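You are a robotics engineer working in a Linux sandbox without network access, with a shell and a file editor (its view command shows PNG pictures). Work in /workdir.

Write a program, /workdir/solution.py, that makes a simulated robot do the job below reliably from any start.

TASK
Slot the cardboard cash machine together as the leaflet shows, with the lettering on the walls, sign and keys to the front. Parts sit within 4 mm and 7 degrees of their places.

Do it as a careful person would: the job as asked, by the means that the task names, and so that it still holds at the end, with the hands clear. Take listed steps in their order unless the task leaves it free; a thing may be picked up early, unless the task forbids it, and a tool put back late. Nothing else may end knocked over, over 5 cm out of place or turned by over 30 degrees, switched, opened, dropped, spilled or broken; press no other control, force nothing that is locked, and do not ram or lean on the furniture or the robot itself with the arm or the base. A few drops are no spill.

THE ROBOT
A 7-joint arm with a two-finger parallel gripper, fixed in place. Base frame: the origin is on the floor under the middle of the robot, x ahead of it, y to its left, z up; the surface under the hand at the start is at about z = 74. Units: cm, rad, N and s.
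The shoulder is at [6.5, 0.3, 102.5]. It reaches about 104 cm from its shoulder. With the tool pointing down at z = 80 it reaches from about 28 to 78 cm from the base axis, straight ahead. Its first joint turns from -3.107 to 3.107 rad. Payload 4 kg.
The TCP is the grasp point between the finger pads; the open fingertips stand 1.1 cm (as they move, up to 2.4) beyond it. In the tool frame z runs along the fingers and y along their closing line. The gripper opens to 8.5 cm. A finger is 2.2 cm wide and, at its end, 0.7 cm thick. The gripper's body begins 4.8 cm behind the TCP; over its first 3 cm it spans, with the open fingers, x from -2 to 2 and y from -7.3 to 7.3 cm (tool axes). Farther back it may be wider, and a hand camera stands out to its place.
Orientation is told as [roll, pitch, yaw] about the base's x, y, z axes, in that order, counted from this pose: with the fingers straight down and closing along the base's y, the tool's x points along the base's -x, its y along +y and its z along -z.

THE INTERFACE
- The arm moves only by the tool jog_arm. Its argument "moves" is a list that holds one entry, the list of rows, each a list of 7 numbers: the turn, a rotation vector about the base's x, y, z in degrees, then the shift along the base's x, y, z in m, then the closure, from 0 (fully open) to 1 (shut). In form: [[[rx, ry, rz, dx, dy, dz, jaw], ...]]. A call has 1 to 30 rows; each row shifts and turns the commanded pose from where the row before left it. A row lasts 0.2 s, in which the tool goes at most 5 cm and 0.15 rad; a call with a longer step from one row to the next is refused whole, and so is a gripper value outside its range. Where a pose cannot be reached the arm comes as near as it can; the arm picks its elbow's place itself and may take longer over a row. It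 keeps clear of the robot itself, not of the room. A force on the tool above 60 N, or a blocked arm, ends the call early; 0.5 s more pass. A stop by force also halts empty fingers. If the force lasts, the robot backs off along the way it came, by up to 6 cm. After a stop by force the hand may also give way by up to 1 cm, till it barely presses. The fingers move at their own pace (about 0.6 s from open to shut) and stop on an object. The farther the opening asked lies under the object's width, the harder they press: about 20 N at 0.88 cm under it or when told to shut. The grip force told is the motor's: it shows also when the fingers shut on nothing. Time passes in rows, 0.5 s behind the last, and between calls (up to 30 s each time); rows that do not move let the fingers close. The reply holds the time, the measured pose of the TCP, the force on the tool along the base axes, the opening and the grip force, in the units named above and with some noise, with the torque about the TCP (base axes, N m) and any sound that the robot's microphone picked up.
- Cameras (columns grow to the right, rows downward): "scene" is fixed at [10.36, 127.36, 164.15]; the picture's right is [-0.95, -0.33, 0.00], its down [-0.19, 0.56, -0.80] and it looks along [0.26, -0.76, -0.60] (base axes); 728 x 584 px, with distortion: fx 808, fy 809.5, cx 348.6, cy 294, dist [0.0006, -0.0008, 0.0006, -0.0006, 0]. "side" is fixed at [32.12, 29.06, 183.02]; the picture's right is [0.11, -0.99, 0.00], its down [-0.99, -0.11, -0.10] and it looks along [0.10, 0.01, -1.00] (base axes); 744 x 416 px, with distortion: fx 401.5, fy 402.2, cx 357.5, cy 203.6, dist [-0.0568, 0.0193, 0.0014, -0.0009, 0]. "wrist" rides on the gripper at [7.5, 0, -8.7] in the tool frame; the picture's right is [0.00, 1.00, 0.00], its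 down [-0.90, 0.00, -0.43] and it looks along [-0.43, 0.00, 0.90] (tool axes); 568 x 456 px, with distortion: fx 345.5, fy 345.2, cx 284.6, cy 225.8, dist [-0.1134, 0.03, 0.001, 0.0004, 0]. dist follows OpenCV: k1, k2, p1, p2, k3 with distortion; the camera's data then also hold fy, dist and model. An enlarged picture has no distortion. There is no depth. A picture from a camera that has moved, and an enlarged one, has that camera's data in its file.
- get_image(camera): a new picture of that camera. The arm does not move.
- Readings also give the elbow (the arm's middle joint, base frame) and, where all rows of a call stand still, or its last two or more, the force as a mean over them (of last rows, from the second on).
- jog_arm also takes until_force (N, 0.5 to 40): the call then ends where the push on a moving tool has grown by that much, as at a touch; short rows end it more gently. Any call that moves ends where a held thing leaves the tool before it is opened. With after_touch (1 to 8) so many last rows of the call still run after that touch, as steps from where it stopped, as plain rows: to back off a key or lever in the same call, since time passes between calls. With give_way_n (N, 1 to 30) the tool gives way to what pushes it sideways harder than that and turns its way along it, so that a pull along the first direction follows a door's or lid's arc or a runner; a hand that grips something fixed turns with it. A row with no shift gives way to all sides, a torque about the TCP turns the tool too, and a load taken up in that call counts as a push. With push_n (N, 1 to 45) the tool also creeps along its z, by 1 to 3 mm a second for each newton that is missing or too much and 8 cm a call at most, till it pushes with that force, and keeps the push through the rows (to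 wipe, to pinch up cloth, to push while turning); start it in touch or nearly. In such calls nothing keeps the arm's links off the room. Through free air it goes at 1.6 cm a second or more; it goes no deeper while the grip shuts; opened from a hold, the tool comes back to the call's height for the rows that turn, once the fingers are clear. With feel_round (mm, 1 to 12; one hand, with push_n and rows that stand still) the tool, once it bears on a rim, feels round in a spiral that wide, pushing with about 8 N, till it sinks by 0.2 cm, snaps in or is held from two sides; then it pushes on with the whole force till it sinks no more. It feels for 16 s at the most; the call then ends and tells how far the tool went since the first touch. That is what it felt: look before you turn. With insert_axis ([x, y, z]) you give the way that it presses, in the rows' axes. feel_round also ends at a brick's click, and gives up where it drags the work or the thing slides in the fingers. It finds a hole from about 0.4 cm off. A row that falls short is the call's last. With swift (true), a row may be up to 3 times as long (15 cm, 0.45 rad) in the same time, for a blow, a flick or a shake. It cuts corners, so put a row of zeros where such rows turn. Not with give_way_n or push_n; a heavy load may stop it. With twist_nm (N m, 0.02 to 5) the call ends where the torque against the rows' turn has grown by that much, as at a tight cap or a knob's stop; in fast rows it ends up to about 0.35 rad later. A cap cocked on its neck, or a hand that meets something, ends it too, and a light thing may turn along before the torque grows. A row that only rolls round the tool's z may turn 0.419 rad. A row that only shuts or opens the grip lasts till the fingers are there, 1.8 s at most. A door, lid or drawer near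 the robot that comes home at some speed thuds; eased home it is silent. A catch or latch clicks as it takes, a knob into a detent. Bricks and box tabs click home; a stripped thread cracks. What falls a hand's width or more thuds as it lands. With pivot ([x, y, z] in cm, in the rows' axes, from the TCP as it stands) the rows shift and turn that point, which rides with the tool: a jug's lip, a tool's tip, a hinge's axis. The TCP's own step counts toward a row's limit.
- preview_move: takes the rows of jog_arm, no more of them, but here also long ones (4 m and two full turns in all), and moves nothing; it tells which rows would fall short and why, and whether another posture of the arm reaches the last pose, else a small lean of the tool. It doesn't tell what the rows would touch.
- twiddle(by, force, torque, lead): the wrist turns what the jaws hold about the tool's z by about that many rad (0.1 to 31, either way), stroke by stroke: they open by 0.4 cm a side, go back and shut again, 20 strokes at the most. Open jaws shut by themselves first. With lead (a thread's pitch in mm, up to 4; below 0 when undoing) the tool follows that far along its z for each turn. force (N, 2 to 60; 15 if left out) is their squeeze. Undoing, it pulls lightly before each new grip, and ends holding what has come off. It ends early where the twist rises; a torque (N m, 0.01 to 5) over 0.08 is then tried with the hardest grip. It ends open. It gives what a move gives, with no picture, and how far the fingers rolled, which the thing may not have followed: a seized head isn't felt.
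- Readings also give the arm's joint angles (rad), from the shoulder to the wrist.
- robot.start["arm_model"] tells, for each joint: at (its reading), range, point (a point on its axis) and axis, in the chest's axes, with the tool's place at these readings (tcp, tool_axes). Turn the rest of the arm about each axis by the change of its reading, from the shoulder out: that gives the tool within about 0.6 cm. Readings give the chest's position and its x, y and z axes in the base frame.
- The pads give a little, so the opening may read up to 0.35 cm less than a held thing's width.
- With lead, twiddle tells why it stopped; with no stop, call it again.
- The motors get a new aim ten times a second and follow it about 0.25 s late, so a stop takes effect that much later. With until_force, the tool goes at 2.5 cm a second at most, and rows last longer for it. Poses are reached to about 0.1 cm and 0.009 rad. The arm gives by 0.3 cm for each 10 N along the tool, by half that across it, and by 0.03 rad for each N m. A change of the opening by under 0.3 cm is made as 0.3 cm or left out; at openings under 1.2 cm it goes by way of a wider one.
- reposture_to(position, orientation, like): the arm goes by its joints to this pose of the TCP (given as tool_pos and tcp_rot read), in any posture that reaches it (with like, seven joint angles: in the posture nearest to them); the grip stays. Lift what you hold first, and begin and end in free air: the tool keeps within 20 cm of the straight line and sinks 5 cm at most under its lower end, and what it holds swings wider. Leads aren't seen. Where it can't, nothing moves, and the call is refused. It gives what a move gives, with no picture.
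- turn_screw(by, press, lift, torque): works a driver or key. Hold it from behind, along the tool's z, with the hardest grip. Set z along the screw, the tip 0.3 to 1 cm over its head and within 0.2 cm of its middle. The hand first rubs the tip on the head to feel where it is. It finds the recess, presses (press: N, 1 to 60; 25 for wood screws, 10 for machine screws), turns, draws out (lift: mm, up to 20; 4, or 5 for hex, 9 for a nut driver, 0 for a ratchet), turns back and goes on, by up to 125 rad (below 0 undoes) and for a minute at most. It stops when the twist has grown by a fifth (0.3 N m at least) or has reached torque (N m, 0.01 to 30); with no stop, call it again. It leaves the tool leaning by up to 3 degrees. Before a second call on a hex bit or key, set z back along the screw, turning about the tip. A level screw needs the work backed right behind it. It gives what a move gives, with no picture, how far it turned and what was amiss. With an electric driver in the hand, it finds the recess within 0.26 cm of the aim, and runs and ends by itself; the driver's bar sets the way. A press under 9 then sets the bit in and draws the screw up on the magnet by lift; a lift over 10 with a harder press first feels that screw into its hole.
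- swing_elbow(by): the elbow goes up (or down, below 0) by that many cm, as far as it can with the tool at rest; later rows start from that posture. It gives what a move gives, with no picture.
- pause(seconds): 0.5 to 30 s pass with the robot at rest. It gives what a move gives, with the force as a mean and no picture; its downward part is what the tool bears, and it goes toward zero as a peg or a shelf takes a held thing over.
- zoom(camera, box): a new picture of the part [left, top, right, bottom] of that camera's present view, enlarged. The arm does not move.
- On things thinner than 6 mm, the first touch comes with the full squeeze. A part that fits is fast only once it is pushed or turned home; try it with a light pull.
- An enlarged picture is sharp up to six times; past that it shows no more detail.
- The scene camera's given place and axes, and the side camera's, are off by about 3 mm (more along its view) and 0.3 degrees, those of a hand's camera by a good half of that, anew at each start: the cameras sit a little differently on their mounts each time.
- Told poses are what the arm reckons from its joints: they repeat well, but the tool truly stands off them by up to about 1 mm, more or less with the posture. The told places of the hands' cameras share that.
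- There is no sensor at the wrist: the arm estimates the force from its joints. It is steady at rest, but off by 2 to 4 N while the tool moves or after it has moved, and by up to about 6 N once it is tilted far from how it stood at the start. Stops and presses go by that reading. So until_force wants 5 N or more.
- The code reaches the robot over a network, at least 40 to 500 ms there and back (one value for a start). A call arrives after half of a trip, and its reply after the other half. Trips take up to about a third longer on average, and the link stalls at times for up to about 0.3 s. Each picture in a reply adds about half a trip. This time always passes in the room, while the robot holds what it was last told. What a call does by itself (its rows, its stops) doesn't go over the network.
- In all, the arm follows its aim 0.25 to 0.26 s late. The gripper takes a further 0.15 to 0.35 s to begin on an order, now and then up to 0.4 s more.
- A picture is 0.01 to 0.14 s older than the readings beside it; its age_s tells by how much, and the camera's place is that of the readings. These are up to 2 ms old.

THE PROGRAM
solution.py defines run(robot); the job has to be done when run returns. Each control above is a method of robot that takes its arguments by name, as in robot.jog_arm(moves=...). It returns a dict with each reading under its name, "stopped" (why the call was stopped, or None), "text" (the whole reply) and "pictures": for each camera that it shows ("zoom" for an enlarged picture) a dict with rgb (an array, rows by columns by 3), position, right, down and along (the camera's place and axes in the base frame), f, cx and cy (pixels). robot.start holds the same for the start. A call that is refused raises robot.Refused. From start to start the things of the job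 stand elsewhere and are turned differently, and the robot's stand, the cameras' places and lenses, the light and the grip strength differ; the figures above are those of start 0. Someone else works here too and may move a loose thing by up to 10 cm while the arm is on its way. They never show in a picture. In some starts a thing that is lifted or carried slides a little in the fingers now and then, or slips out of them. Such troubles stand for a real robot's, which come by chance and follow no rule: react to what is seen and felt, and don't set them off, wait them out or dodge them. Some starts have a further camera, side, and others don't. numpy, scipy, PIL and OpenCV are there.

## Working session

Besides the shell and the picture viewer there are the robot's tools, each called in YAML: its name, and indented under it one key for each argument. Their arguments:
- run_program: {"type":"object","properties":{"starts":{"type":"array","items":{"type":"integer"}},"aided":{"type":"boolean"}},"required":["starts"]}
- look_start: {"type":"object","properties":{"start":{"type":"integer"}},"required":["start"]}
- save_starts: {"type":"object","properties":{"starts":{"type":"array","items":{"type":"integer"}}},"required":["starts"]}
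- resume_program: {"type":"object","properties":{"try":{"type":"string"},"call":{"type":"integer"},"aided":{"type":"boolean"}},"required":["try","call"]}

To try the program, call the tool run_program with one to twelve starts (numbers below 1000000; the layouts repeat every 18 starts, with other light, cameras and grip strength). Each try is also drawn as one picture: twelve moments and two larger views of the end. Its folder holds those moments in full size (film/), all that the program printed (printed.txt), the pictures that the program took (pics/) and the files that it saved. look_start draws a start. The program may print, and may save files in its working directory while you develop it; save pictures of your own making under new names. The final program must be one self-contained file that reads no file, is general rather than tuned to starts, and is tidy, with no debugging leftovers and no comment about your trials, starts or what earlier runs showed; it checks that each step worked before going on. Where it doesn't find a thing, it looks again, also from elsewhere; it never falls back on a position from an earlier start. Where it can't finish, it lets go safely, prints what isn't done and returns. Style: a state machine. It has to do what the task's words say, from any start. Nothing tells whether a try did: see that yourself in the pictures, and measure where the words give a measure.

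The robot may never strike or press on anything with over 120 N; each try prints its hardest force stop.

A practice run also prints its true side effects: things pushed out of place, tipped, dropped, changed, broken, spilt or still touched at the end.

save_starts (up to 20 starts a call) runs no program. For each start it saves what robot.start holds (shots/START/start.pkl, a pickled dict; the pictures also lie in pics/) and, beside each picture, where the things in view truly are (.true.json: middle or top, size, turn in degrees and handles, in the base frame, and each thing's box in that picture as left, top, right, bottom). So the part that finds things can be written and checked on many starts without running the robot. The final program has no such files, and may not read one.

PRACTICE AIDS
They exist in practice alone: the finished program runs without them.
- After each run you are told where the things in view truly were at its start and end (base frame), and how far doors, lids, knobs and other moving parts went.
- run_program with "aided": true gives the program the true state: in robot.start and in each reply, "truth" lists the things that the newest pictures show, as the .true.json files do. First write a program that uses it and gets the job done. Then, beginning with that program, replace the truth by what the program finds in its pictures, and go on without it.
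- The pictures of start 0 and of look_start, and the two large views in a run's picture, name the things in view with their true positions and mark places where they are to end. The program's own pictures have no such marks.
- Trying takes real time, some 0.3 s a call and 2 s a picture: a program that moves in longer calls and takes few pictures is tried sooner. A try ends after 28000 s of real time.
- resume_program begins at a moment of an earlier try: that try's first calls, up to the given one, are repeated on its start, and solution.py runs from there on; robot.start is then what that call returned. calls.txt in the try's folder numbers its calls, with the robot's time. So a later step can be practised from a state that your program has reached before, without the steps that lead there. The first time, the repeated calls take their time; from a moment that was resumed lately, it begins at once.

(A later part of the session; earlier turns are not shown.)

View /workdir/v/m1.png

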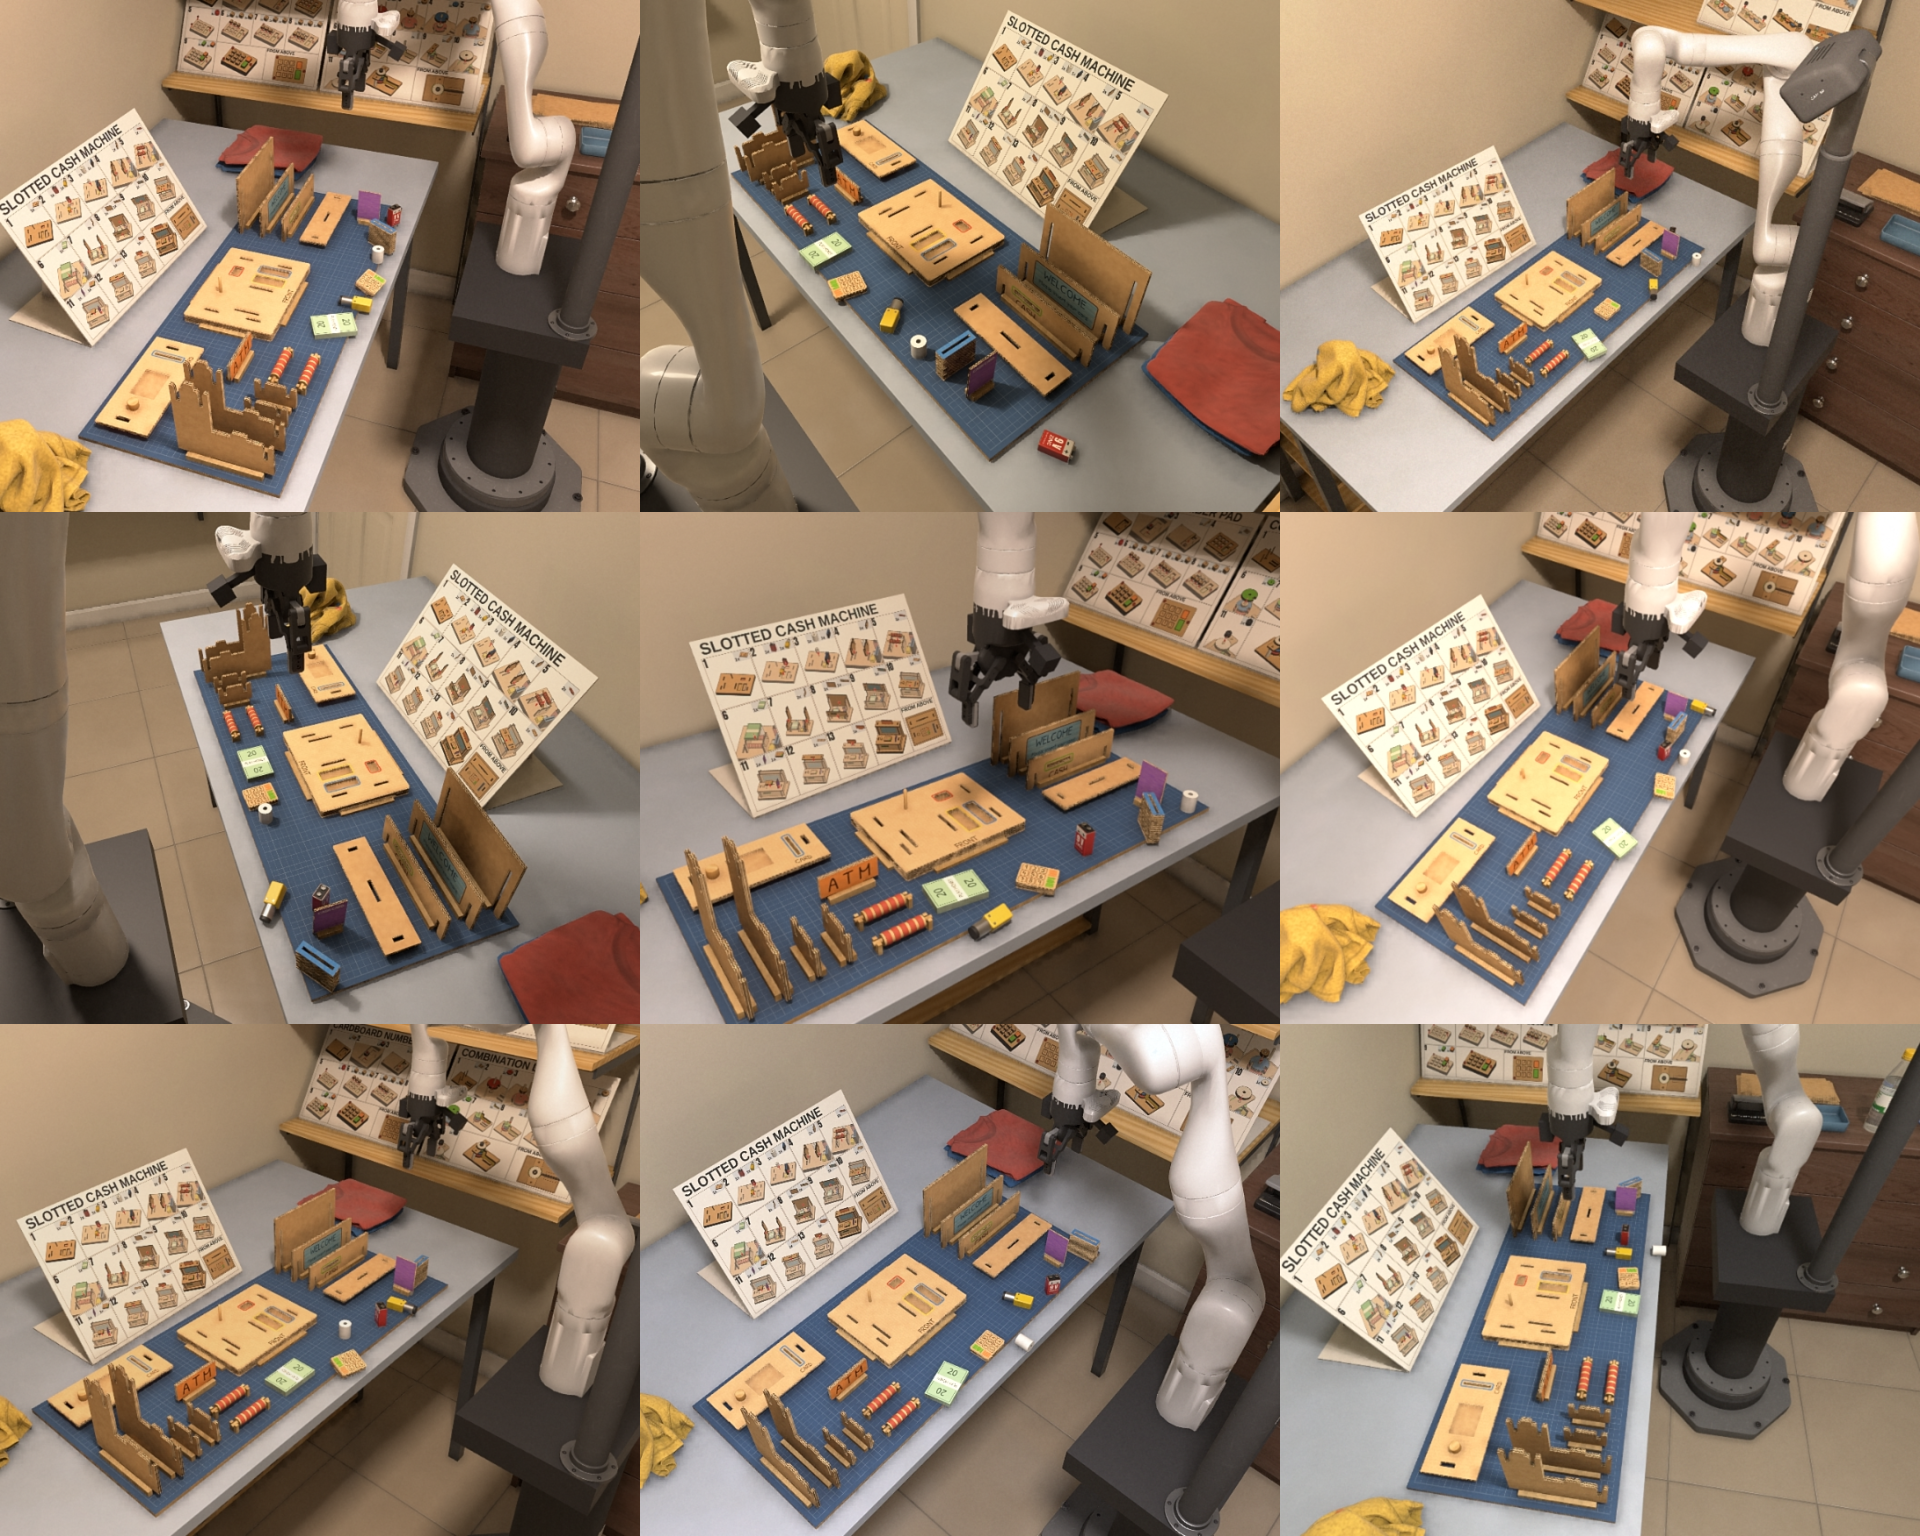

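View /workdir/v/m2.png

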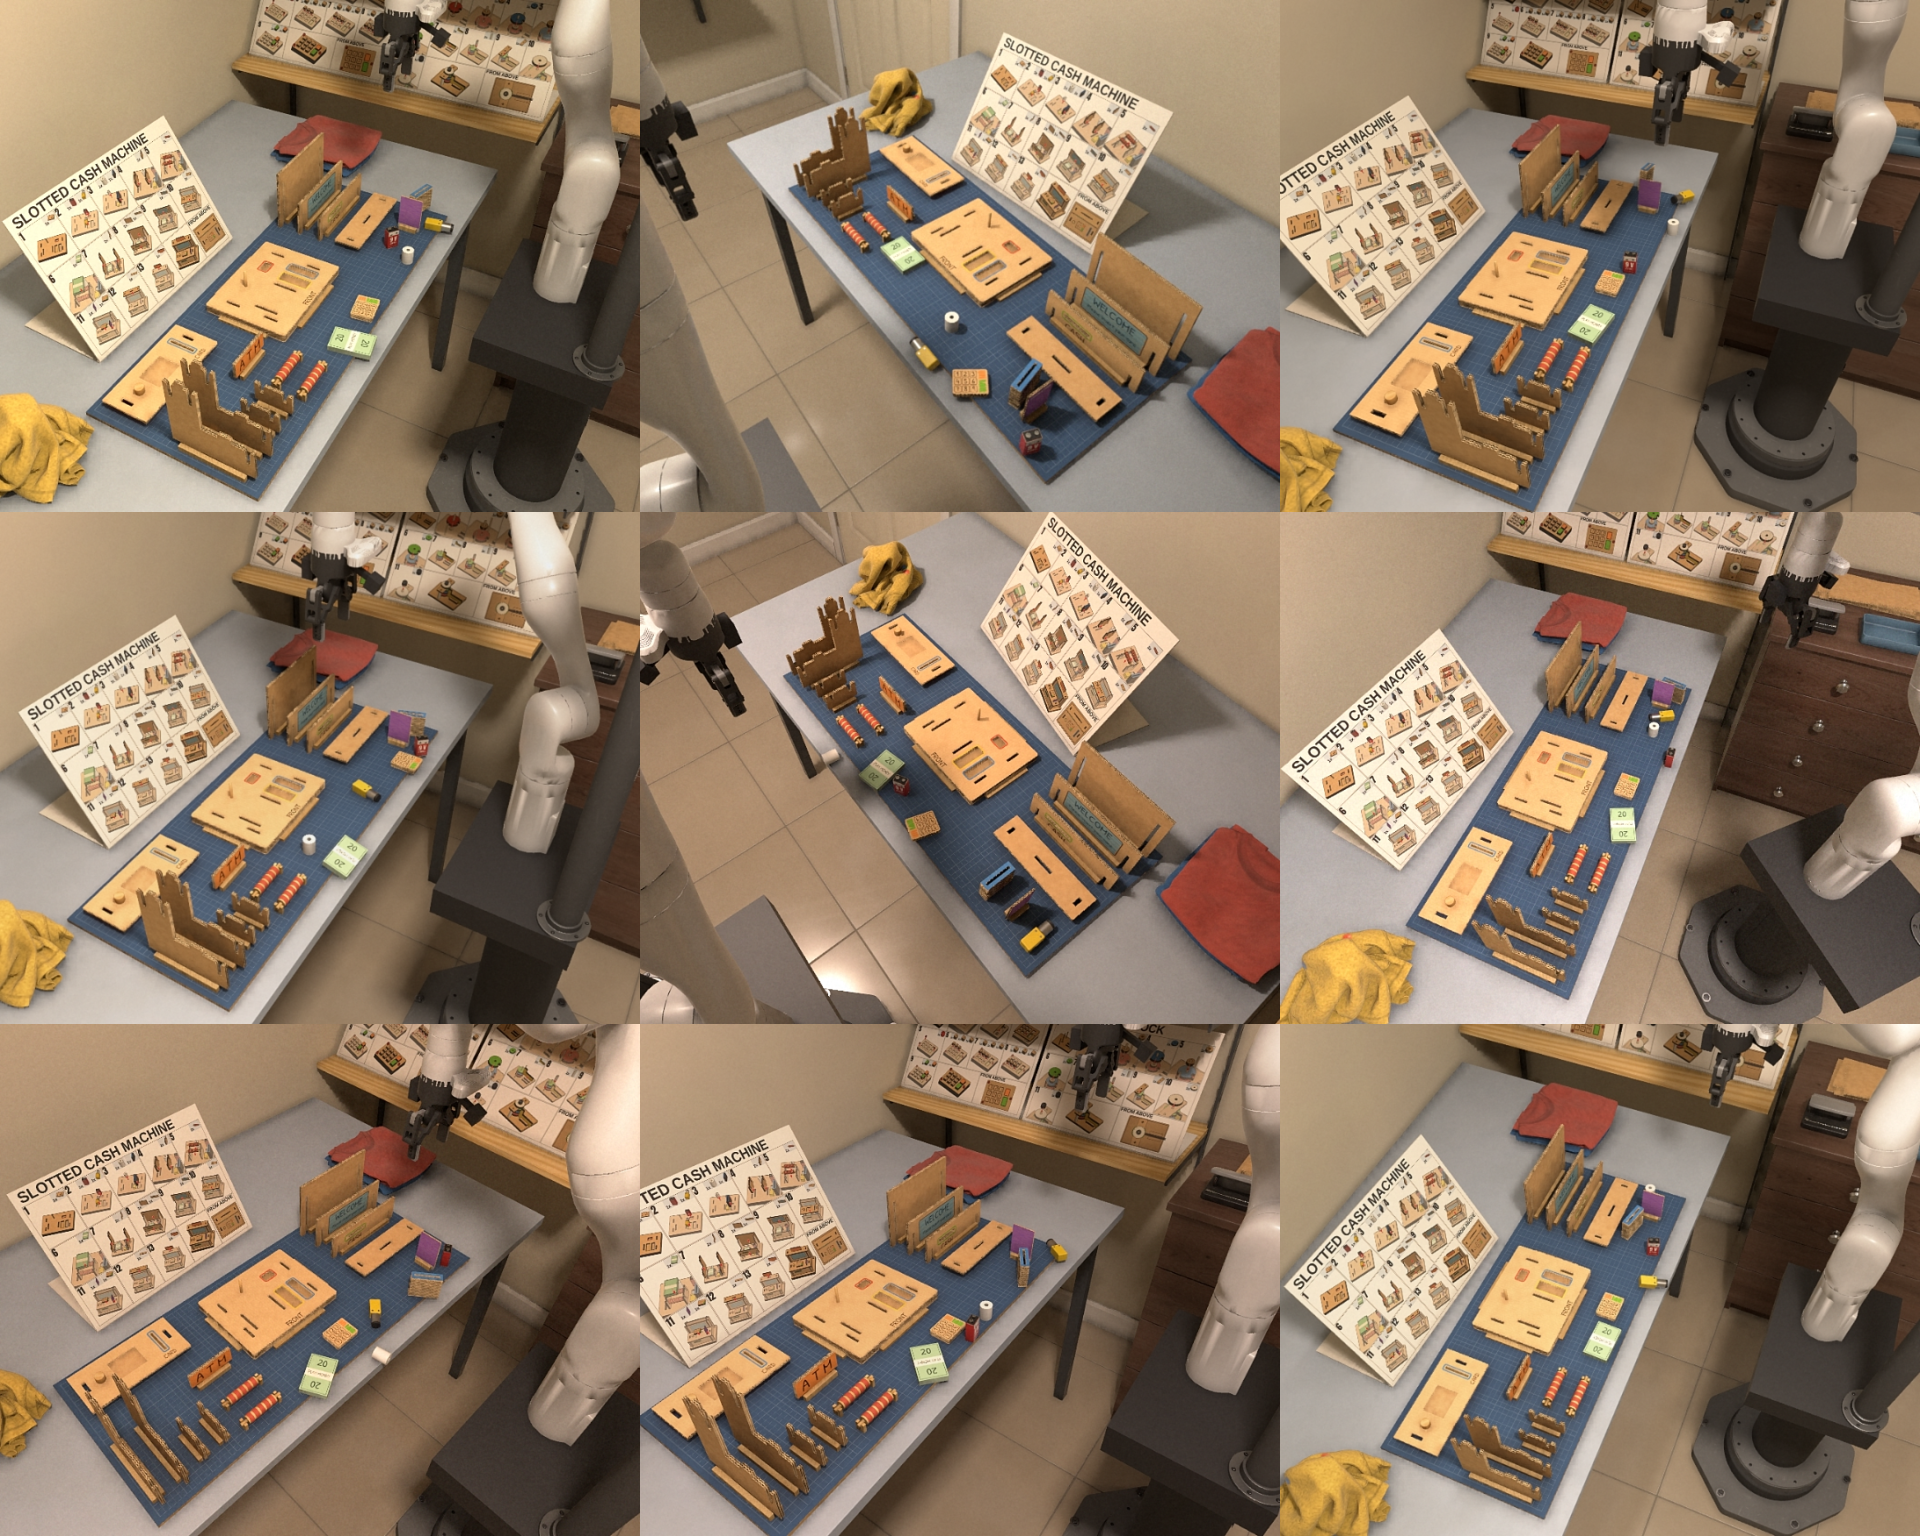

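```bash
cd /workdir; python3 -c "
import json,pickle,glob
for s in range(18):
    print('== start',s)
    seen={}
    for f in glob.glob(f'shots/{s}/pics/*.true.json'):
        for t in json.load(open(f))['things']:
            seen[(t['name'],tuple(t['centre']))]=t
    for k in sorted(seen):
        t=seen[k]
        if s<1 or t['name'] not in ('roller bearer','note roller','side wall','front wall','screen panel'):
            print('  ',t['name'].ljust(20),t['centre'],t['size'],t['yaw'],t['tilt'],t['foot_top_z'],[x for x in t if x not in ('name','centre','size','yaw','tilt','foot_top_z','box')] or '')
"
```

```text
== start 0
   back wall            [65.0, 0.0, 81.8] [20.4, 14.0, 0.6] -90.0 90 [74.8, 88.8] 
   card sleeve          [34.4, 4.8, 77.5] [1.8, 6.2, 5.4] 61.0 0 [74.8, 80.2] 
   deck panel           [60.8, 57.5, 77.0] [20.4, 9.3, 2.1] -90.0 0 [76.0, 78.1] 
   front wall           [55.0, 0.0, 77.8] [20.4, 6.0, 0.6] -90.0 90 [74.8, 80.8] 
   key block            [33.3, 18.5, 75.4] [5.6, 4.4, 1.2] -102.0 18 [73.9, 76.8] 
   note roller          [37.0, 46.5, 76.3] [1.8, 1.8, 8.8] 0.0 90 [75.4, 77.2] 
   note roller          [42.0, 46.5, 76.3] [1.8, 1.8, 8.8] 0.0 90 [75.4, 77.2] 
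   play money bundle    [36.6, 33.0, 75.4] [5.2, 8.0, 1.2] 117.0 0 [74.8, 76.0] 
   red battery          [34.0, -4.7, 77.2] [2.6, 1.7, 4.8] -123.0 0 [74.8, 79.5] 
   roller bearer        [40.0, 54.3, 77.4] [7.2, 5.2, 0.6] 0.0 90 [74.8, 79.9] 
   roller bearer        [40.0, 58.5, 77.4] [7.2, 5.2, 0.6] 0.0 90 [74.8, 79.9] 
   screen panel         [60.0, 0.0, 78.8] [20.4, 8.0, 0.6] -90.0 90 [74.8, 82.8] 
   side wall            [43.0, 63.0, 82.9] [15.6, 16.2, 0.6] 0.0 90 [74.8, 90.9] 
   side wall            [43.0, 67.5, 82.9] [15.6, 16.2, 0.6] 0.0 90 [74.8, 90.9] 
   white receipt roll   [34.0, 9.9, 76.3] [2.4, 2.4, 3.0] -178.0 0 [74.8, 77.8] 
   yellow motor         [34.4, 25.8, 75.7] [6.2, 2.2, 1.9] 2.0 0 [74.8, 76.7] 
== start 1
   back wall            [65.0, 0.0, 81.8] [20.4, 14.0, 0.6] -90.0 90 [74.8, 88.8] 
   card sleeve          [39.5, 2.5, 77.5] [1.8, 6.2, 5.4] -90.0 0 [74.8, 80.2] 
   deck panel           [60.8, 57.5, 77.0] [20.4, 9.3, 2.1] -90.0 0 [76.0, 78.1] 
   key block            [35.2, 26.3, 75.4] [5.6, 4.4, 1.2] 167.0 0 [74.8, 76.0] 
   play money bundle    [36.8, 36.2, 75.4] [5.2, 8.0, 1.2] -88.0 0 [74.8, 76.0] 
   red battery          [41.9, -16.4, 74.8] [2.6, 1.7, 4.8] 25.0 90 [74.0, 75.7] 
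   white receipt roll   [36.6, 7.9, 76.3] [2.4, 2.4, 3.0] 62.0 0 [74.8, 77.8] 
   yellow motor         [37.4, 16.1, 75.7] [6.2, 2.2, 1.9] 36.0 0 [74.8, 76.7] 
== start 2
   back wall            [65.0, -5.0, 81.8] [20.4, 14.0, 0.6] -90.0 90 [74.8, 88.8] 
   card sleeve          [39.8, 0.0, 77.5] [1.8, 6.2, 5.4] -96.0 0 [74.8, 80.2] 
   deck panel           [60.8, 52.5, 77.0] [20.4, 9.3, 2.1] -90.0 0 [76.0, 78.1] 
   key block            [39.0, 19.5, 75.4] [5.6, 4.4, 1.2] -90.0 0 [74.8, 76.0] 
   play money bundle    [34.9, 31.5, 75.4] [5.2, 8.0, 1.2] 72.0 0 [74.8, 76.0] 
   red battery          [42.3, -13.2, 77.2] [2.6, 1.7, 4.8] -66.0 0 [74.8, 79.5] 
   white receipt roll   [32.3, -10.7, 75.5] [2.4, 2.4, 3.0] 140.0 0 [74.0, 77.0] 
   yellow motor         [34.2, 6.4, 75.7] [6.2, 2.2, 1.9] 127.0 0 [74.8, 76.7] 
== start 3
   back wall            [65.0, -5.0, 81.8] [20.4, 14.0, 0.6] -90.0 90 [74.8, 88.8] 
   card sleeve          [35.5, -13.9, 77.5] [1.8, 6.2, 5.4] -146.0 0 [74.8, 80.2] 
   deck panel           [60.8, 52.5, 77.0] [20.4, 9.3, 2.1] -90.0 0 [76.0, 78.1] 
   key block            [37.2, 20.9, 75.4] [5.6, 4.4, 1.2] 2.0 0 [74.8, 76.0] 
   play money bundle    [38.7, 29.5, 75.4] [5.2, 8.0, 1.2] 0.0 0 [74.8, 76.0] 
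   red battery          [39.8, -3.9, 77.2] [2.6, 1.7, 4.8] 39.0 0 [74.8, 79.5] 
   white receipt roll   [36.8, 15.9, 76.3] [2.4, 2.4, 3.0] -84.0 0 [74.8, 77.8] 
   yellow motor         [32.8, -1.0, 75.6] [6.2, 2.2, 1.9] -131.0 19 [73.7, 77.4] 
== start 4
   back wall            [65.0, 5.0, 81.8] [20.4, 14.0, 0.6] -90.0 90 [74.8, 88.8] 
   card sleeve          [34.8, 6.9, 77.5] [1.8, 6.2, 5.4] -124.0 0 [74.8, 80.2] 
   deck panel           [60.8, 62.5, 77.0] [20.4, 9.3, 2.1] -90.0 0 [76.0, 78.1] 
   key block            [35.5, 29.7, 75.4] [5.6, 4.4, 1.2] -142.0 0 [74.8, 76.0] 
   play money bundle    [40.1, 41.0, 75.4] [5.2, 8.0, 1.2] -9.0 0 [74.8, 76.0] 
   red battery          [37.0, 19.1, 77.2] [2.6, 1.7, 4.8] -10.0 0 [74.8, 79.5] 
   white receipt roll   [35.3, -3.4, 76.3] [2.4, 2.4, 3.0] 126.0 0 [74.8, 77.8] 
   yellow motor         [32.5, 40.7, 75.4] [6.2, 2.2, 1.9] 94.0 26 [73.9, 76.8] 
== start 5
   back wall            [65.0, 0.0, 81.8] [20.4, 14.0, 0.6] -90.0 90 [74.8, 88.8] 
   card sleeve          [36.8, 2.0, 77.5] [1.8, 6.2, 5.4] -5.0 0 [74.8, 80.2] 
   deck panel           [60.8, 57.5, 77.0] [20.4, 9.3, 2.1] -90.0 0 [76.0, 78.1] 
   key block            [32.5, 17.4, 75.2] [5.6, 4.4, 1.2] 111.0 12 [74.0, 76.4] 
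   play money bundle    [35.6, 34.7, 75.4] [5.2, 8.0, 1.2] 74.0 0 [74.8, 76.0] 
   red battery          [36.4, 9.3, 77.2] [2.6, 1.7, 4.8] 77.0 0 [74.8, 79.5] 
   white receipt roll   [32.0, 7.7, 75.5] [2.4, 2.4, 3.0] 74.0 0 [74.0, 77.0] 
   yellow motor         [34.2, -9.5, 75.7] [6.2, 2.2, 1.9] 179.0 0 [74.8, 76.7] 
== start 6
   back wall            [70.0, 0.0, 81.8] [20.4, 14.0, 0.6] -90.0 90 [74.8, 88.8] 
   card sleeve          [44.3, -7.9, 77.5] [1.8, 6.2, 5.4] -177.0 0 [74.8, 80.2] 
   deck panel           [65.8, 57.5, 77.0] [20.4, 9.3, 2.1] -90.0 0 [76.0, 78.1] 
   key block            [38.0, 24.5, 75.3] [5.6, 4.4, 1.2] 76.0 16 [73.9, 76.6] 
   play money bundle    [43.7, 34.5, 75.4] [5.2, 8.0, 1.2] 0.0 0 [74.8, 76.0] 
   red battery          [41.4, 9.6, 77.2] [2.6, 1.7, 4.8] 145.0 0 [74.8, 79.5] 
   white receipt roll   [44.3, 17.6, 76.3] [2.4, 2.4, 3.0] -90.0 0 [74.8, 77.8] 
   yellow motor         [40.8, 2.8, 75.7] [6.2, 2.2, 1.9] -168.0 0 [74.8, 76.7] 
== start 7
   back wall            [70.0, -10.0, 81.8] [20.4, 14.0, 0.6] -90.0 90 [74.8, 88.8] 
   card sleeve          [41.1, -18.7, 77.5] [1.8, 6.2, 5.4] 95.0 0 [74.8, 80.2] 
   deck panel           [65.8, 47.5, 77.0] [20.4, 9.3, 2.1] -90.0 0 [76.0, 78.1] 
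   key block            [40.6, 14.1, 75.4] [5.6, 4.4, 1.2] 93.0 0 [74.8, 76.0] 
   play money bundle    [40.7, 25.7, 75.4] [5.2, 8.0, 1.2] 15.0 0 [74.8, 76.0] 
   red battery          [39.8, -5.8, 77.2] [2.6, 1.7, 4.8] -126.0 0 [74.8, 79.5] 
   white receipt roll   [35.8, 8.5, 75.1] [2.4, 2.4, 3.0] -88.0 90 [73.5, 76.7] 
   yellow motor         [43.3, 1.2, 75.7] [6.2, 2.2, 1.9] 22.0 0 [74.8, 76.7] 
== start 8
   back wall            [65.0, 5.0, 81.8] [20.4, 14.0, 0.6] -90.0 90 [74.8, 88.8] 
   card sleeve          [39.0, -4.1, 77.5] [1.8, 6.2, 5.4] 130.0 0 [74.8, 80.2] 
   deck panel           [60.8, 62.5, 77.0] [20.4, 9.3, 2.1] -90.0 0 [76.0, 78.1] 
   key block            [36.4, 24.8, 75.4] [5.6, 4.4, 1.2] -80.0 0 [74.8, 76.0] 
   play money bundle    [37.5, 32.1, 75.4] [5.2, 8.0, 1.2] -93.0 0 [74.8, 76.0] 
   red battery          [38.5, 12.5, 77.2] [2.6, 1.7, 4.8] -90.0 0 [74.8, 79.5] 
   white receipt roll   [30.2, 14.6, 75.1] [2.4, 2.4, 3.0] 96.0 90 [73.5, 76.7] 
   yellow motor         [39.5, 17.5, 75.7] [6.2, 2.2, 1.9] 0.0 0 [74.8, 76.7] 
== start 9
   back wall            [65.0, 0.0, 81.8] [20.4, 14.0, 0.6] -90.0 90 [74.8, 88.8] 
   card sleeve          [40.1, -11.0, 77.5] [1.8, 6.2, 5.4] 165.0 0 [74.8, 80.2] 
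   deck panel           [60.8, 57.5, 77.0] [20.4, 9.3, 2.1] -90.0 0 [76.0, 78.1] 
   key block            [36.8, 25.4, 75.4] [5.6, 4.4, 1.2] -81.0 0 [74.8, 76.0] 
   play money bundle    [35.0, 34.8, 75.4] [5.2, 8.0, 1.2] -79.0 0 [74.8, 76.0] 
   red battery          [40.6, 4.2, 77.2] [2.6, 1.7, 4.8] 52.0 0 [74.8, 79.5] 
   white receipt roll   [35.5, 7.4, 76.3] [2.4, 2.4, 3.0] -56.0 0 [74.8, 77.8] 
   yellow motor         [33.6, -6.3, 75.7] [6.2, 2.2, 1.9] -171.0 0 [74.8, 76.7] 
== start 10
   back wall            [75.0, 0.0, 81.8] [20.4, 14.0, 0.6] -90.0 90 [74.8, 88.8] 
   card sleeve          [50.7, 0.5, 77.5] [1.8, 6.2, 5.4] -76.0 0 [74.8, 80.2] 
   deck panel           [70.8, 57.5, 77.0] [20.4, 9.3, 2.1] -90.0 0 [76.0, 78.1] 
   key block            [44.7, 6.7, 75.4] [5.6, 4.4, 1.2] -37.0 0 [74.8, 76.0] 
   play money bundle    [52.0, 36.9, 75.4] [5.2, 8.0, 1.2] 0.0 0 [74.8, 76.0] 
   red battery          [45.0, -6.9, 77.2] [2.6, 1.7, 4.8] 159.0 0 [74.8, 79.5] 
   white receipt roll   [49.3, 17.6, 76.3] [2.4, 2.4, 3.0] -90.0 0 [74.8, 77.8] 
   yellow motor         [42.1, 16.0, 75.3] [6.2, 2.2, 1.9] 88.0 22 [74.0, 76.6] 
== start 11
   back wall            [70.0, 5.0, 81.8] [20.4, 14.0, 0.6] -90.0 90 [74.8, 88.8] 
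   card sleeve          [48.1, -8.0, 77.3] [1.8, 6.2, 5.4] -3.0 13 [74.0, 80.7] 
   deck panel           [65.8, 62.5, 77.0] [20.4, 9.3, 2.1] -90.0 0 [76.0, 78.1] 
   key block            [44.0, 29.5, 75.4] [5.6, 4.4, 1.2] -90.0 0 [74.8, 76.0] 
   play money bundle    [43.4, 41.1, 75.4] [5.2, 8.0, 1.2] 171.0 0 [74.8, 76.0] 
   red battery          [41.8, 23.9, 77.2] [2.6, 1.7, 4.8] 10.0 0 [74.8, 79.5] 
   white receipt roll   [37.2, 7.2, 75.5] [2.4, 2.4, 3.0] -6.0 0 [74.0, 77.0] 
   yellow motor         [38.1, -5.0, 75.7] [6.2, 2.2, 1.9] 59.0 17 [74.0, 77.3] 
== start 12
   back wall            [65.0, -10.0, 81.8] [20.4, 14.0, 0.6] -90.0 90 [74.8, 88.8] 
   card sleeve          [38.8, -17.8, 77.5] [1.8, 6.2, 5.4] 108.0 0 [74.8, 80.2] 
   deck panel           [60.8, 47.5, 77.0] [20.4, 9.3, 2.1] -90.0 0 [76.0, 78.1] 
   key block            [34.7, -7.1, 75.4] [5.6, 4.4, 1.2] 180.0 0 [74.8, 76.0] 
   play money bundle    [33.0, 23.7, 75.3] [5.2, 8.0, 1.2] -2.0 15 [74.0, 76.6] 
   red battery          [33.7, -12.1, 77.2] [2.6, 1.7, 4.8] -139.0 0 [74.8, 79.5] 
   white receipt roll   [39.9, 25.2, 76.3] [2.4, 2.4, 3.0] -39.0 0 [74.8, 77.8] 
   yellow motor         [37.7, 5.9, 75.7] [6.2, 2.2, 1.9] 166.0 0 [74.8, 76.7] 
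== start 13
   back wall            [75.0, -5.0, 81.8] [20.4, 14.0, 0.6] -90.0 90 [74.8, 88.8] 
   card sleeve          [49.5, -2.5, 77.5] [1.8, 6.2, 5.4] -90.0 0 [74.8, 80.2] 
   deck panel           [70.8, 52.5, 77.0] [20.4, 9.3, 2.1] -90.0 0 [76.0, 78.1] 
   key block            [46.1, 14.7, 75.4] [5.6, 4.4, 1.2] 163.0 0 [74.8, 76.0] 
   play money bundle    [47.0, 29.6, 75.4] [5.2, 8.0, 1.2] -78.0 0 [74.8, 76.0] 
   red battery          [47.6, 23.5, 77.2] [2.6, 1.7, 4.8] 117.0 0 [74.8, 79.5] 
   white receipt roll   [40.6, 38.9, 75.1] [2.4, 2.4, 3.0] 83.0 90 [73.5, 76.7] 
   yellow motor         [49.3, -13.4, 75.7] [6.2, 2.2, 1.9] 1.0 0 [74.8, 76.7] 
== start 14
   back wall            [35.3, -70.7, 81.8] [20.4, 14.0, 0.6] -135.0 90 [74.8, 88.8] 
   card sleeve          [11.4, -56.1, 77.5] [1.8, 6.2, 5.4] -143.0 0 [74.8, 80.2] 
   deck panel           [73.1, -27.1, 77.0] [20.4, 9.3, 2.1] -135.0 0 [76.0, 78.1] 
   key block            [34.3, -35.0, 75.4] [5.6, 4.4, 1.2] -135.0 0 [74.8, 76.0] 
   play money bundle    [39.5, -26.3, 75.4] [5.2, 8.0, 1.2] -22.0 0 [74.8, 76.0] 
   red battery          [21.7, -38.0, 76.4] [2.6, 1.7, 4.8] 49.0 0 [74.0, 78.7] 
   white receipt roll   [21.4, -47.0, 76.3] [2.4, 2.4, 3.0] 167.0 0 [74.8, 77.8] 
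   yellow motor         [17.2, -50.6, 75.7] [6.2, 2.2, 1.9] -15.0 0 [74.8, 76.7] 
== start 15
   back wall            [70.0, -10.0, 81.8] [20.4, 14.0, 0.6] -90.0 90 [74.8, 88.8] 
   card sleeve          [39.4, -5.9, 77.5] [1.8, 6.2, 5.4] 128.0 0 [74.8, 80.2] 
   deck panel           [65.8, 47.5, 77.0] [20.4, 9.3, 2.1] -90.0 0 [76.0, 78.1] 
   key block            [44.0, 14.5, 75.4] [5.6, 4.4, 1.2] -90.0 0 [74.8, 76.0] 
   play money bundle    [40.1, 24.2, 75.4] [5.2, 8.0, 1.2] -151.0 0 [74.8, 76.0] 
   red battery          [41.8, -16.6, 77.2] [2.6, 1.7, 4.8] 121.0 0 [74.8, 79.5] 
   white receipt roll   [35.1, 12.4, 75.1] [2.4, 2.4, 3.0] -79.0 90 [73.5, 76.7] 
   yellow motor         [42.4, 6.0, 75.7] [6.2, 2.2, 1.9] 134.0 0 [74.8, 76.7] 
== start 16
   back wall            [75.0, -5.0, 81.8] [20.4, 14.0, 0.6] -90.0 90 [74.8, 88.8] 
   card sleeve          [45.9, -2.6, 77.5] [1.8, 6.2, 5.4] -147.0 0 [74.8, 80.2] 
   deck panel           [70.8, 52.5, 77.0] [20.4, 9.3, 2.1] -90.0 0 [76.0, 78.1] 
   key block            [49.0, 19.5, 75.4] [5.6, 4.4, 1.2] -90.0 0 [74.8, 76.0] 
   play money bundle    [46.6, 28.5, 75.4] [5.2, 8.0, 1.2] 50.0 0 [74.8, 76.0] 
   red battery          [44.5, 18.2, 77.2] [2.6, 1.7, 4.8] 100.0 0 [74.8, 79.5] 
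   white receipt roll   [45.5, 12.0, 76.3] [2.4, 2.4, 3.0] -64.0 0 [74.8, 77.8] 
   yellow motor         [44.2, -14.5, 75.7] [6.2, 2.2, 1.9] -35.0 0 [74.8, 76.7] 
== start 17
   back wall            [75.0, -10.0, 81.8] [20.4, 14.0, 0.6] -90.0 90 [74.8, 88.8] 
   card sleeve          [52.2, -7.6, 77.5] [1.8, 6.2, 5.4] 167.0 0 [74.8, 80.2] 
   deck panel           [70.8, 47.5, 77.0] [20.4, 9.3, 2.1] -90.0 0 [76.0, 78.1] 
   key block            [49.0, 14.5, 75.4] [5.6, 4.4, 1.2] -90.0 0 [74.8, 76.0] 
   play money bundle    [47.3, 23.1, 75.4] [5.2, 8.0, 1.2] -1.0 0 [74.8, 76.0] 
   red battery          [45.6, -3.2, 77.2] [2.6, 1.7, 4.8] 20.0 0 [74.8, 79.5] 
   white receipt roll   [52.0, -19.1, 76.3] [2.4, 2.4, 3.0] 151.0 0 [74.8, 77.8] 
   yellow motor         [42.5, 5.0, 75.5] [6.2, 2.2, 1.9] -155.0 14 [73.8, 77.2] 
```

```bash
cd /workdir; cat > lib0.py <<'E'
import numpy as np, cv2, pickle
from scipy.spatial.transform import Rotation as Rot
R0=np.diag([-1.,1,-1])
def rpy2R(r): return Rot.from_euler('xyz',r).as_matrix()@R0
class Arm:
    def __init__(s,robot):
        s.r=robot; s.last=robot.start; s.p=np.array(s.last['tool_pos'],float); s.R=rpy2R(s.last['tcp_rot']); s.jaw=0.; s.n=0
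    def go(s,p,rpy=None,jaw=None,step=4.0,**kw):
        R=s.R if rpy is None else rpy2R(np.radians(rpy))
        if jaw is not None: s.jaw=jaw
        p=np.array(p,float); d=p-s.p; rv=Rot.from_matrix(R@s.R.T).as_rotvec()
        n=max(1,int(np.ceil(max(np.linalg.norm(d)/step,np.linalg.norm(rv)/0.13))))
        rows=[list(np.degrees(rv)/n)+list(d/100/n)+[s.jaw]]*n
        for i in range(0,n,30):
            s.last=s.r.jog_arm(moves=[[list(map(float,r)) for r in rows[i:i+30]]],**kw)
        s.p=p; s.R=R
        print('go',p,rpy,'->',s.last['tool_pos'],s.last['tcp_rot'],s.last['stopped'],list(s.last.get('pictures',{})))
        return s.last
    def save(s,name,pic):
        pickle.dump(pic,open(name+'.pkl','wb')); cv2.imwrite(name+'.png',pic['rgb'][...,::-1])
    def shot(s,name,cam='wrist'):
        r=s.r.get_image(camera=cam); s.save(name,r['pictures'][cam]); return r
    def zoom(s,name,cam,box):
        r=s.r.zoom(camera=cam,box=box); s.save(name,r['pictures']['zoom']); return r
E
cat lib0.py > solution.py; cat >> solution.py <<'E'
def run(robot):
    a=Arm(robot)
    r=a.zoom('leaf_scene','scene',[0,120,240,400]); print(r['text'])
    r=a.go([55,28,108],[0,0,0]); print(r['text'])
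    a.go([62,28,108],[0,-25,0])
    a.shot('leaf_w')
    for i,(x,y) in enumerate([(0,0),(1,0),(0,1),(1,1)]):
        a.zoom(f'leaf_z{i}','wrist',[x*284,y*228,x*284+284,y*228+228])
E
```

```text
(no output)
```

run_program:
  starts: [0]

```text
start 0: the program ran to its end; ended at 5 s after 8 calls; force stops 0; side effects: none; picture: runs/002_start0/film.png
truly, at the start (base frame, cm): yellow motor middle [34.4, 25.8, 75.7], turned 2.0 degrees; red battery middle [34.0, -4.7, 77.2], turned -123.0 degrees; card sleeve middle [34.4, 4.8, 77.5], turned 61.0 degrees; white receipt roll middle [34.0, 9.9, 76.3], turned -178.0 degrees; roller bearer middle [40.0, 58.5, 77.4], turned 0.0 degrees; roller bearer middle [40.0, 54.3, 77.4], turned 0.0 degrees; note roller middle [37.0, 46.5, 76.3], turned 0.0 degrees; note roller middle [42.0, 46.5, 76.3], turned 0.0 degrees; play money bundle middle [36.6, 33.0, 75.4], turned 117.0 degrees; side wall middle [43.0, 67.5, 82.9], turned 0.0 degrees; side wall middle [43.0, 63.0, 82.9], turned 0.0 degrees; front wall middle [55.0, 0.0, 77.8], turned -90.0 degrees; back wall middle [65.0, 0.0, 81.8], turned -90.0 degrees; screen panel middle [60.0, 0.0, 78.8], turned -90.0 degrees; deck panel middle [60.8, 57.5, 77.0], turned -90.0 degrees; key block middle [33.3, 18.5, 75.4], turned -102.0 degrees
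truly, at the end (base frame, cm): yellow motor middle [34.4, 25.8, 75.7], turned 2.0 degrees; red battery middle [34.0, -4.7, 77.2], turned -123.0 degrees; card sleeve middle [34.4, 4.8, 77.5], turned 61.0 degrees; white receipt roll middle [34.0, 9.9, 76.3], turned -178.0 degrees; roller bearer middle [40.0, 58.5, 77.4], turned 0.0 degrees; roller bearer middle [40.0, 54.3, 77.4], turned 0.0 degrees; note roller middle [37.0, 46.5, 76.3], turned 0.0 degrees; note roller middle [42.0, 46.5, 76.3], turned 0.0 degrees; play money bundle middle [36.6, 33.0, 75.4], turned 117.0 degrees; side wall middle [43.0, 67.5, 82.9], turned 0.0 degrees; side wall middle [43.0, 63.0, 82.9], turned 0.0 degrees; front wall middle [55.0, 0.0, 77.8], turned -90.0 degrees; back wall middle [65.0, 0.0, 81.8], turned -90.0 degrees; screen panel middle [60.0, 0.0, 78.8], turned -90.0 degrees; deck panel middle [60.8, 57.5, 77.0], turned -90.0 degrees; key block middle [33.3, 18.5, 75.4], turned -102.0 degrees
2.08 times; it has an f, cx and cy of its own
go [ 55.  28. 108.] [0, 0, 0] -> [53.7, 24.47, 107.75] [0.0, -0.002, 0.0] None []
t: 2.7
tool_pos: [53.7, 24.47, 107.75]
tcp_rot: [0.0, -0.002, 0.0]
contact_force: [-2.7, -0.2, 0.2]
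torque: [0.09, -0.43, -0.04]
gripper_width: 8.51
grip_force: 0.0
joint angles: [3.061, -0.918, 1.578, 1.031, 0.99, 1.881, 2.098]
elbow: [39.02, -1.5, 128.51]
out of reach, approached as far as the arm can: row 8 (row 8: joint 1 at its end (1 is at the shoulder); short by 3.8 cm and 0.0 rad)
joints allow a turn about the tool's z of: [5.061, -0.873]
chest position: [0.01, 0.02, 102.47]
chest axes: [[1.0, 0.0, 0.0], [0.0, 1.0, 0.0], [0.0, 0.0, 1.0]]
go [ 62.  28. 108.] [0, -25, 0] -> [60.71, 24.44, 107.73] [0.007, -0.436, -0.009] None []
```

```bash
cd /workdir; ls -la runs/002_start0 runs/002_start0/*/; cat runs/002_start0/printed.txt; cat runs/002_start0/calls.txt
```

```text
runs/002_start0:
total 8308
drwxr-xr-x 4 agent agent    4096 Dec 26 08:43 .
drwxr-xr-x 3 agent agent    4096 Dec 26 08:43 ..
-rw-r--r-- 1 agent agent     115 Jan  1  1970 calls.txt
drwxr-xr-x 2 agent agent    4096 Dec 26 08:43 film
-rw-r--r-- 1 agent agent  900530 Jan  1  1970 film.png
-rw-r--r-- 1 agent agent 1269424 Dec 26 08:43 leaf_scene.pkl
-rw-r--r-- 1 agent agent  727512 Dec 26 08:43 leaf_scene.png
-rw-r--r-- 1 agent agent  777652 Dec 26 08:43 leaf_w.pkl
-rw-r--r-- 1 agent agent  370324 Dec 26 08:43 leaf_w.png
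-rw-r--r-- 1 agent agent  772432 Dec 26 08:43 leaf_z0.pkl
-rw-r--r-- 1 agent agent  349459 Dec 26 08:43 leaf_z0.png
-rw-r--r-- 1 agent agent  772432 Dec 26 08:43 leaf_z1.pkl
-rw-r--r-- 1 agent agent  344866 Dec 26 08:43 leaf_z1.png
-rw-r--r-- 1 agent agent  772432 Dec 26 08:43 leaf_z2.pkl
-rw-r--r-- 1 agent agent  306894 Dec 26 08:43 leaf_z2.png
-rw-r--r-- 1 agent agent  772432 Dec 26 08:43 leaf_z3.pkl
-rw-r--r-- 1 agent agent  323385 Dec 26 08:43 leaf_z3.png
drwxr-xr-x 2 agent agent    4096 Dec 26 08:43 pics
-rw-r--r-- 1 agent agent     770 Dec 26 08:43 printed.txt
-rw-r--r-- 1 agent agent    1660 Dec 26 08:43 solution.py

runs/002_start0/film/:
total 3368
drwxr-xr-x 2 agent agent   4096 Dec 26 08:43 .
drwxr-xr-x 4 agent agent   4096 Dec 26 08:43 ..
-rw-r--r-- 1 agent agent 284599 Jan  1  1970 00_0s.png
-rw-r--r-- 1 agent agent 284599 Jan  1  1970 01_0s.png
-rw-r--r-- 1 agent agent 284599 Jan  1  1970 02_0s.png
-rw-r--r-- 1 agent agent 284599 Jan  1  1970 03_0s.png
-rw-r--r-- 1 agent agent 284599 Jan  1  1970 04_0s.png
-rw-r--r-- 1 agent agent 284599 Jan  1  1970 05_0s.png
-rw-r--r-- 1 agent agent 285030 Jan  1  1970 06_5s.png
-rw-r--r-- 1 agent agent 285030 Jan  1  1970 07_5s.png
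-rw-r--r-- 1 agent agent 285030 Jan  1  1970 08_5s.png
-rw-r--r-- 1 agent agent 285030 Jan  1  1970 09_5s.png
-rw-r--r-- 1 agent agent 285030 Jan  1  1970 10_5s.png
-rw-r--r-- 1 agent agent 285030 Jan  1  1970 11_5s.png

runs/002_start0/pics/:
total 3816
drwxr-xr-x 2 agent agent   4096 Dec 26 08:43 .
drwxr-xr-x 4 agent agent   4096 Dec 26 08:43 ..
-rw-r--r-- 1 agent agent    275 Jan  1  1970 000_scene.json
-rw-r--r-- 1 agent agent 674461 Jan  1  1970 000_scene.png
-rw-r--r-- 1 agent agent    273 Jan  1  1970 000_side.json
-rw-r--r-- 1 agent agent 454985 Jan  1  1970 000_side.png
-rw-r--r-- 1 agent agent    268 Jan  1  1970 000_wrist.json
-rw-r--r-- 1 agent agent 345047 Jan  1  1970 000_wrist.png
-rw-r--r-- 1 agent agent    198 Jan  1  1970 001_zoom.json
-rw-r--r-- 1 agent agent 708259 Jan  1  1970 001_zoom.png
-rw-r--r-- 1 agent agent    267 Jan  1  1970 004_wrist.json
-rw-r--r-- 1 agent agent 354241 Jan  1  1970 004_wrist.png
-rw-r--r-- 1 agent agent    193 Jan  1  1970 005_zoom.json
-rw-r--r-- 1 agent agent 341969 Jan  1  1970 005_zoom.png
-rw-r--r-- 1 agent agent    191 Jan  1  1970 006_zoom.json
-rw-r--r-- 1 agent agent 335326 Jan  1  1970 006_zoom.png
-rw-r--r-- 1 agent agent    193 Jan  1  1970 007_zoom.json
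-rw-r--r-- 1 agent agent 312460 Jan  1  1970 007_zoom.png
-rw-r--r-- 1 agent agent    191 Jan  1  1970 008_zoom.json
-rw-r--r-- 1 agent agent 318986 Jan  1  1970 008_zoom.png
2.08 times; it has an f, cx and cy of its own
go [ 55.  28. 108.] [0, 0, 0] -> [53.7, 24.47, 107.75] [0.0, -0.002, 0.0] None []
t: 2.7
tool_pos: [53.7, 24.47, 107.75]
tcp_rot: [0.0, -0.002, 0.0]
contact_force: [-2.7, -0.2, 0.2]
torque: [0.09, -0.43, -0.04]
gripper_width: 8.51
grip_force: 0.0
joint angles: [3.061, -0.918, 1.578, 1.031, 0.99, 1.881, 2.098]
elbow: [39.02, -1.5, 128.51]
out of reach, approached as far as the arm can: row 8 (row 8: joint 1 at its end (1 is at the shoulder); short by 3.8 cm and 0.0 rad)
joints allow a turn about the tool's z of: [5.061, -0.873]
chest position: [0.01, 0.02, 102.47]
chest axes: [[1.0, 0.0, 0.0], [0.0, 1.0, 0.0], [0.0, 0.0, 1.0]]
go [ 62.  28. 108.] [0, -25, 0] -> [60.71, 24.44, 107.73] [0.007, -0.436, -0.009] None []
1 0.1 s zoom
2 2.7 s jog_arm
3 4.2 s jog_arm
4 4.3 s get_image
5 4.4 s zoom
6 4.5 s zoom
7 4.6 s zoom
8 4.8 s zoom
```

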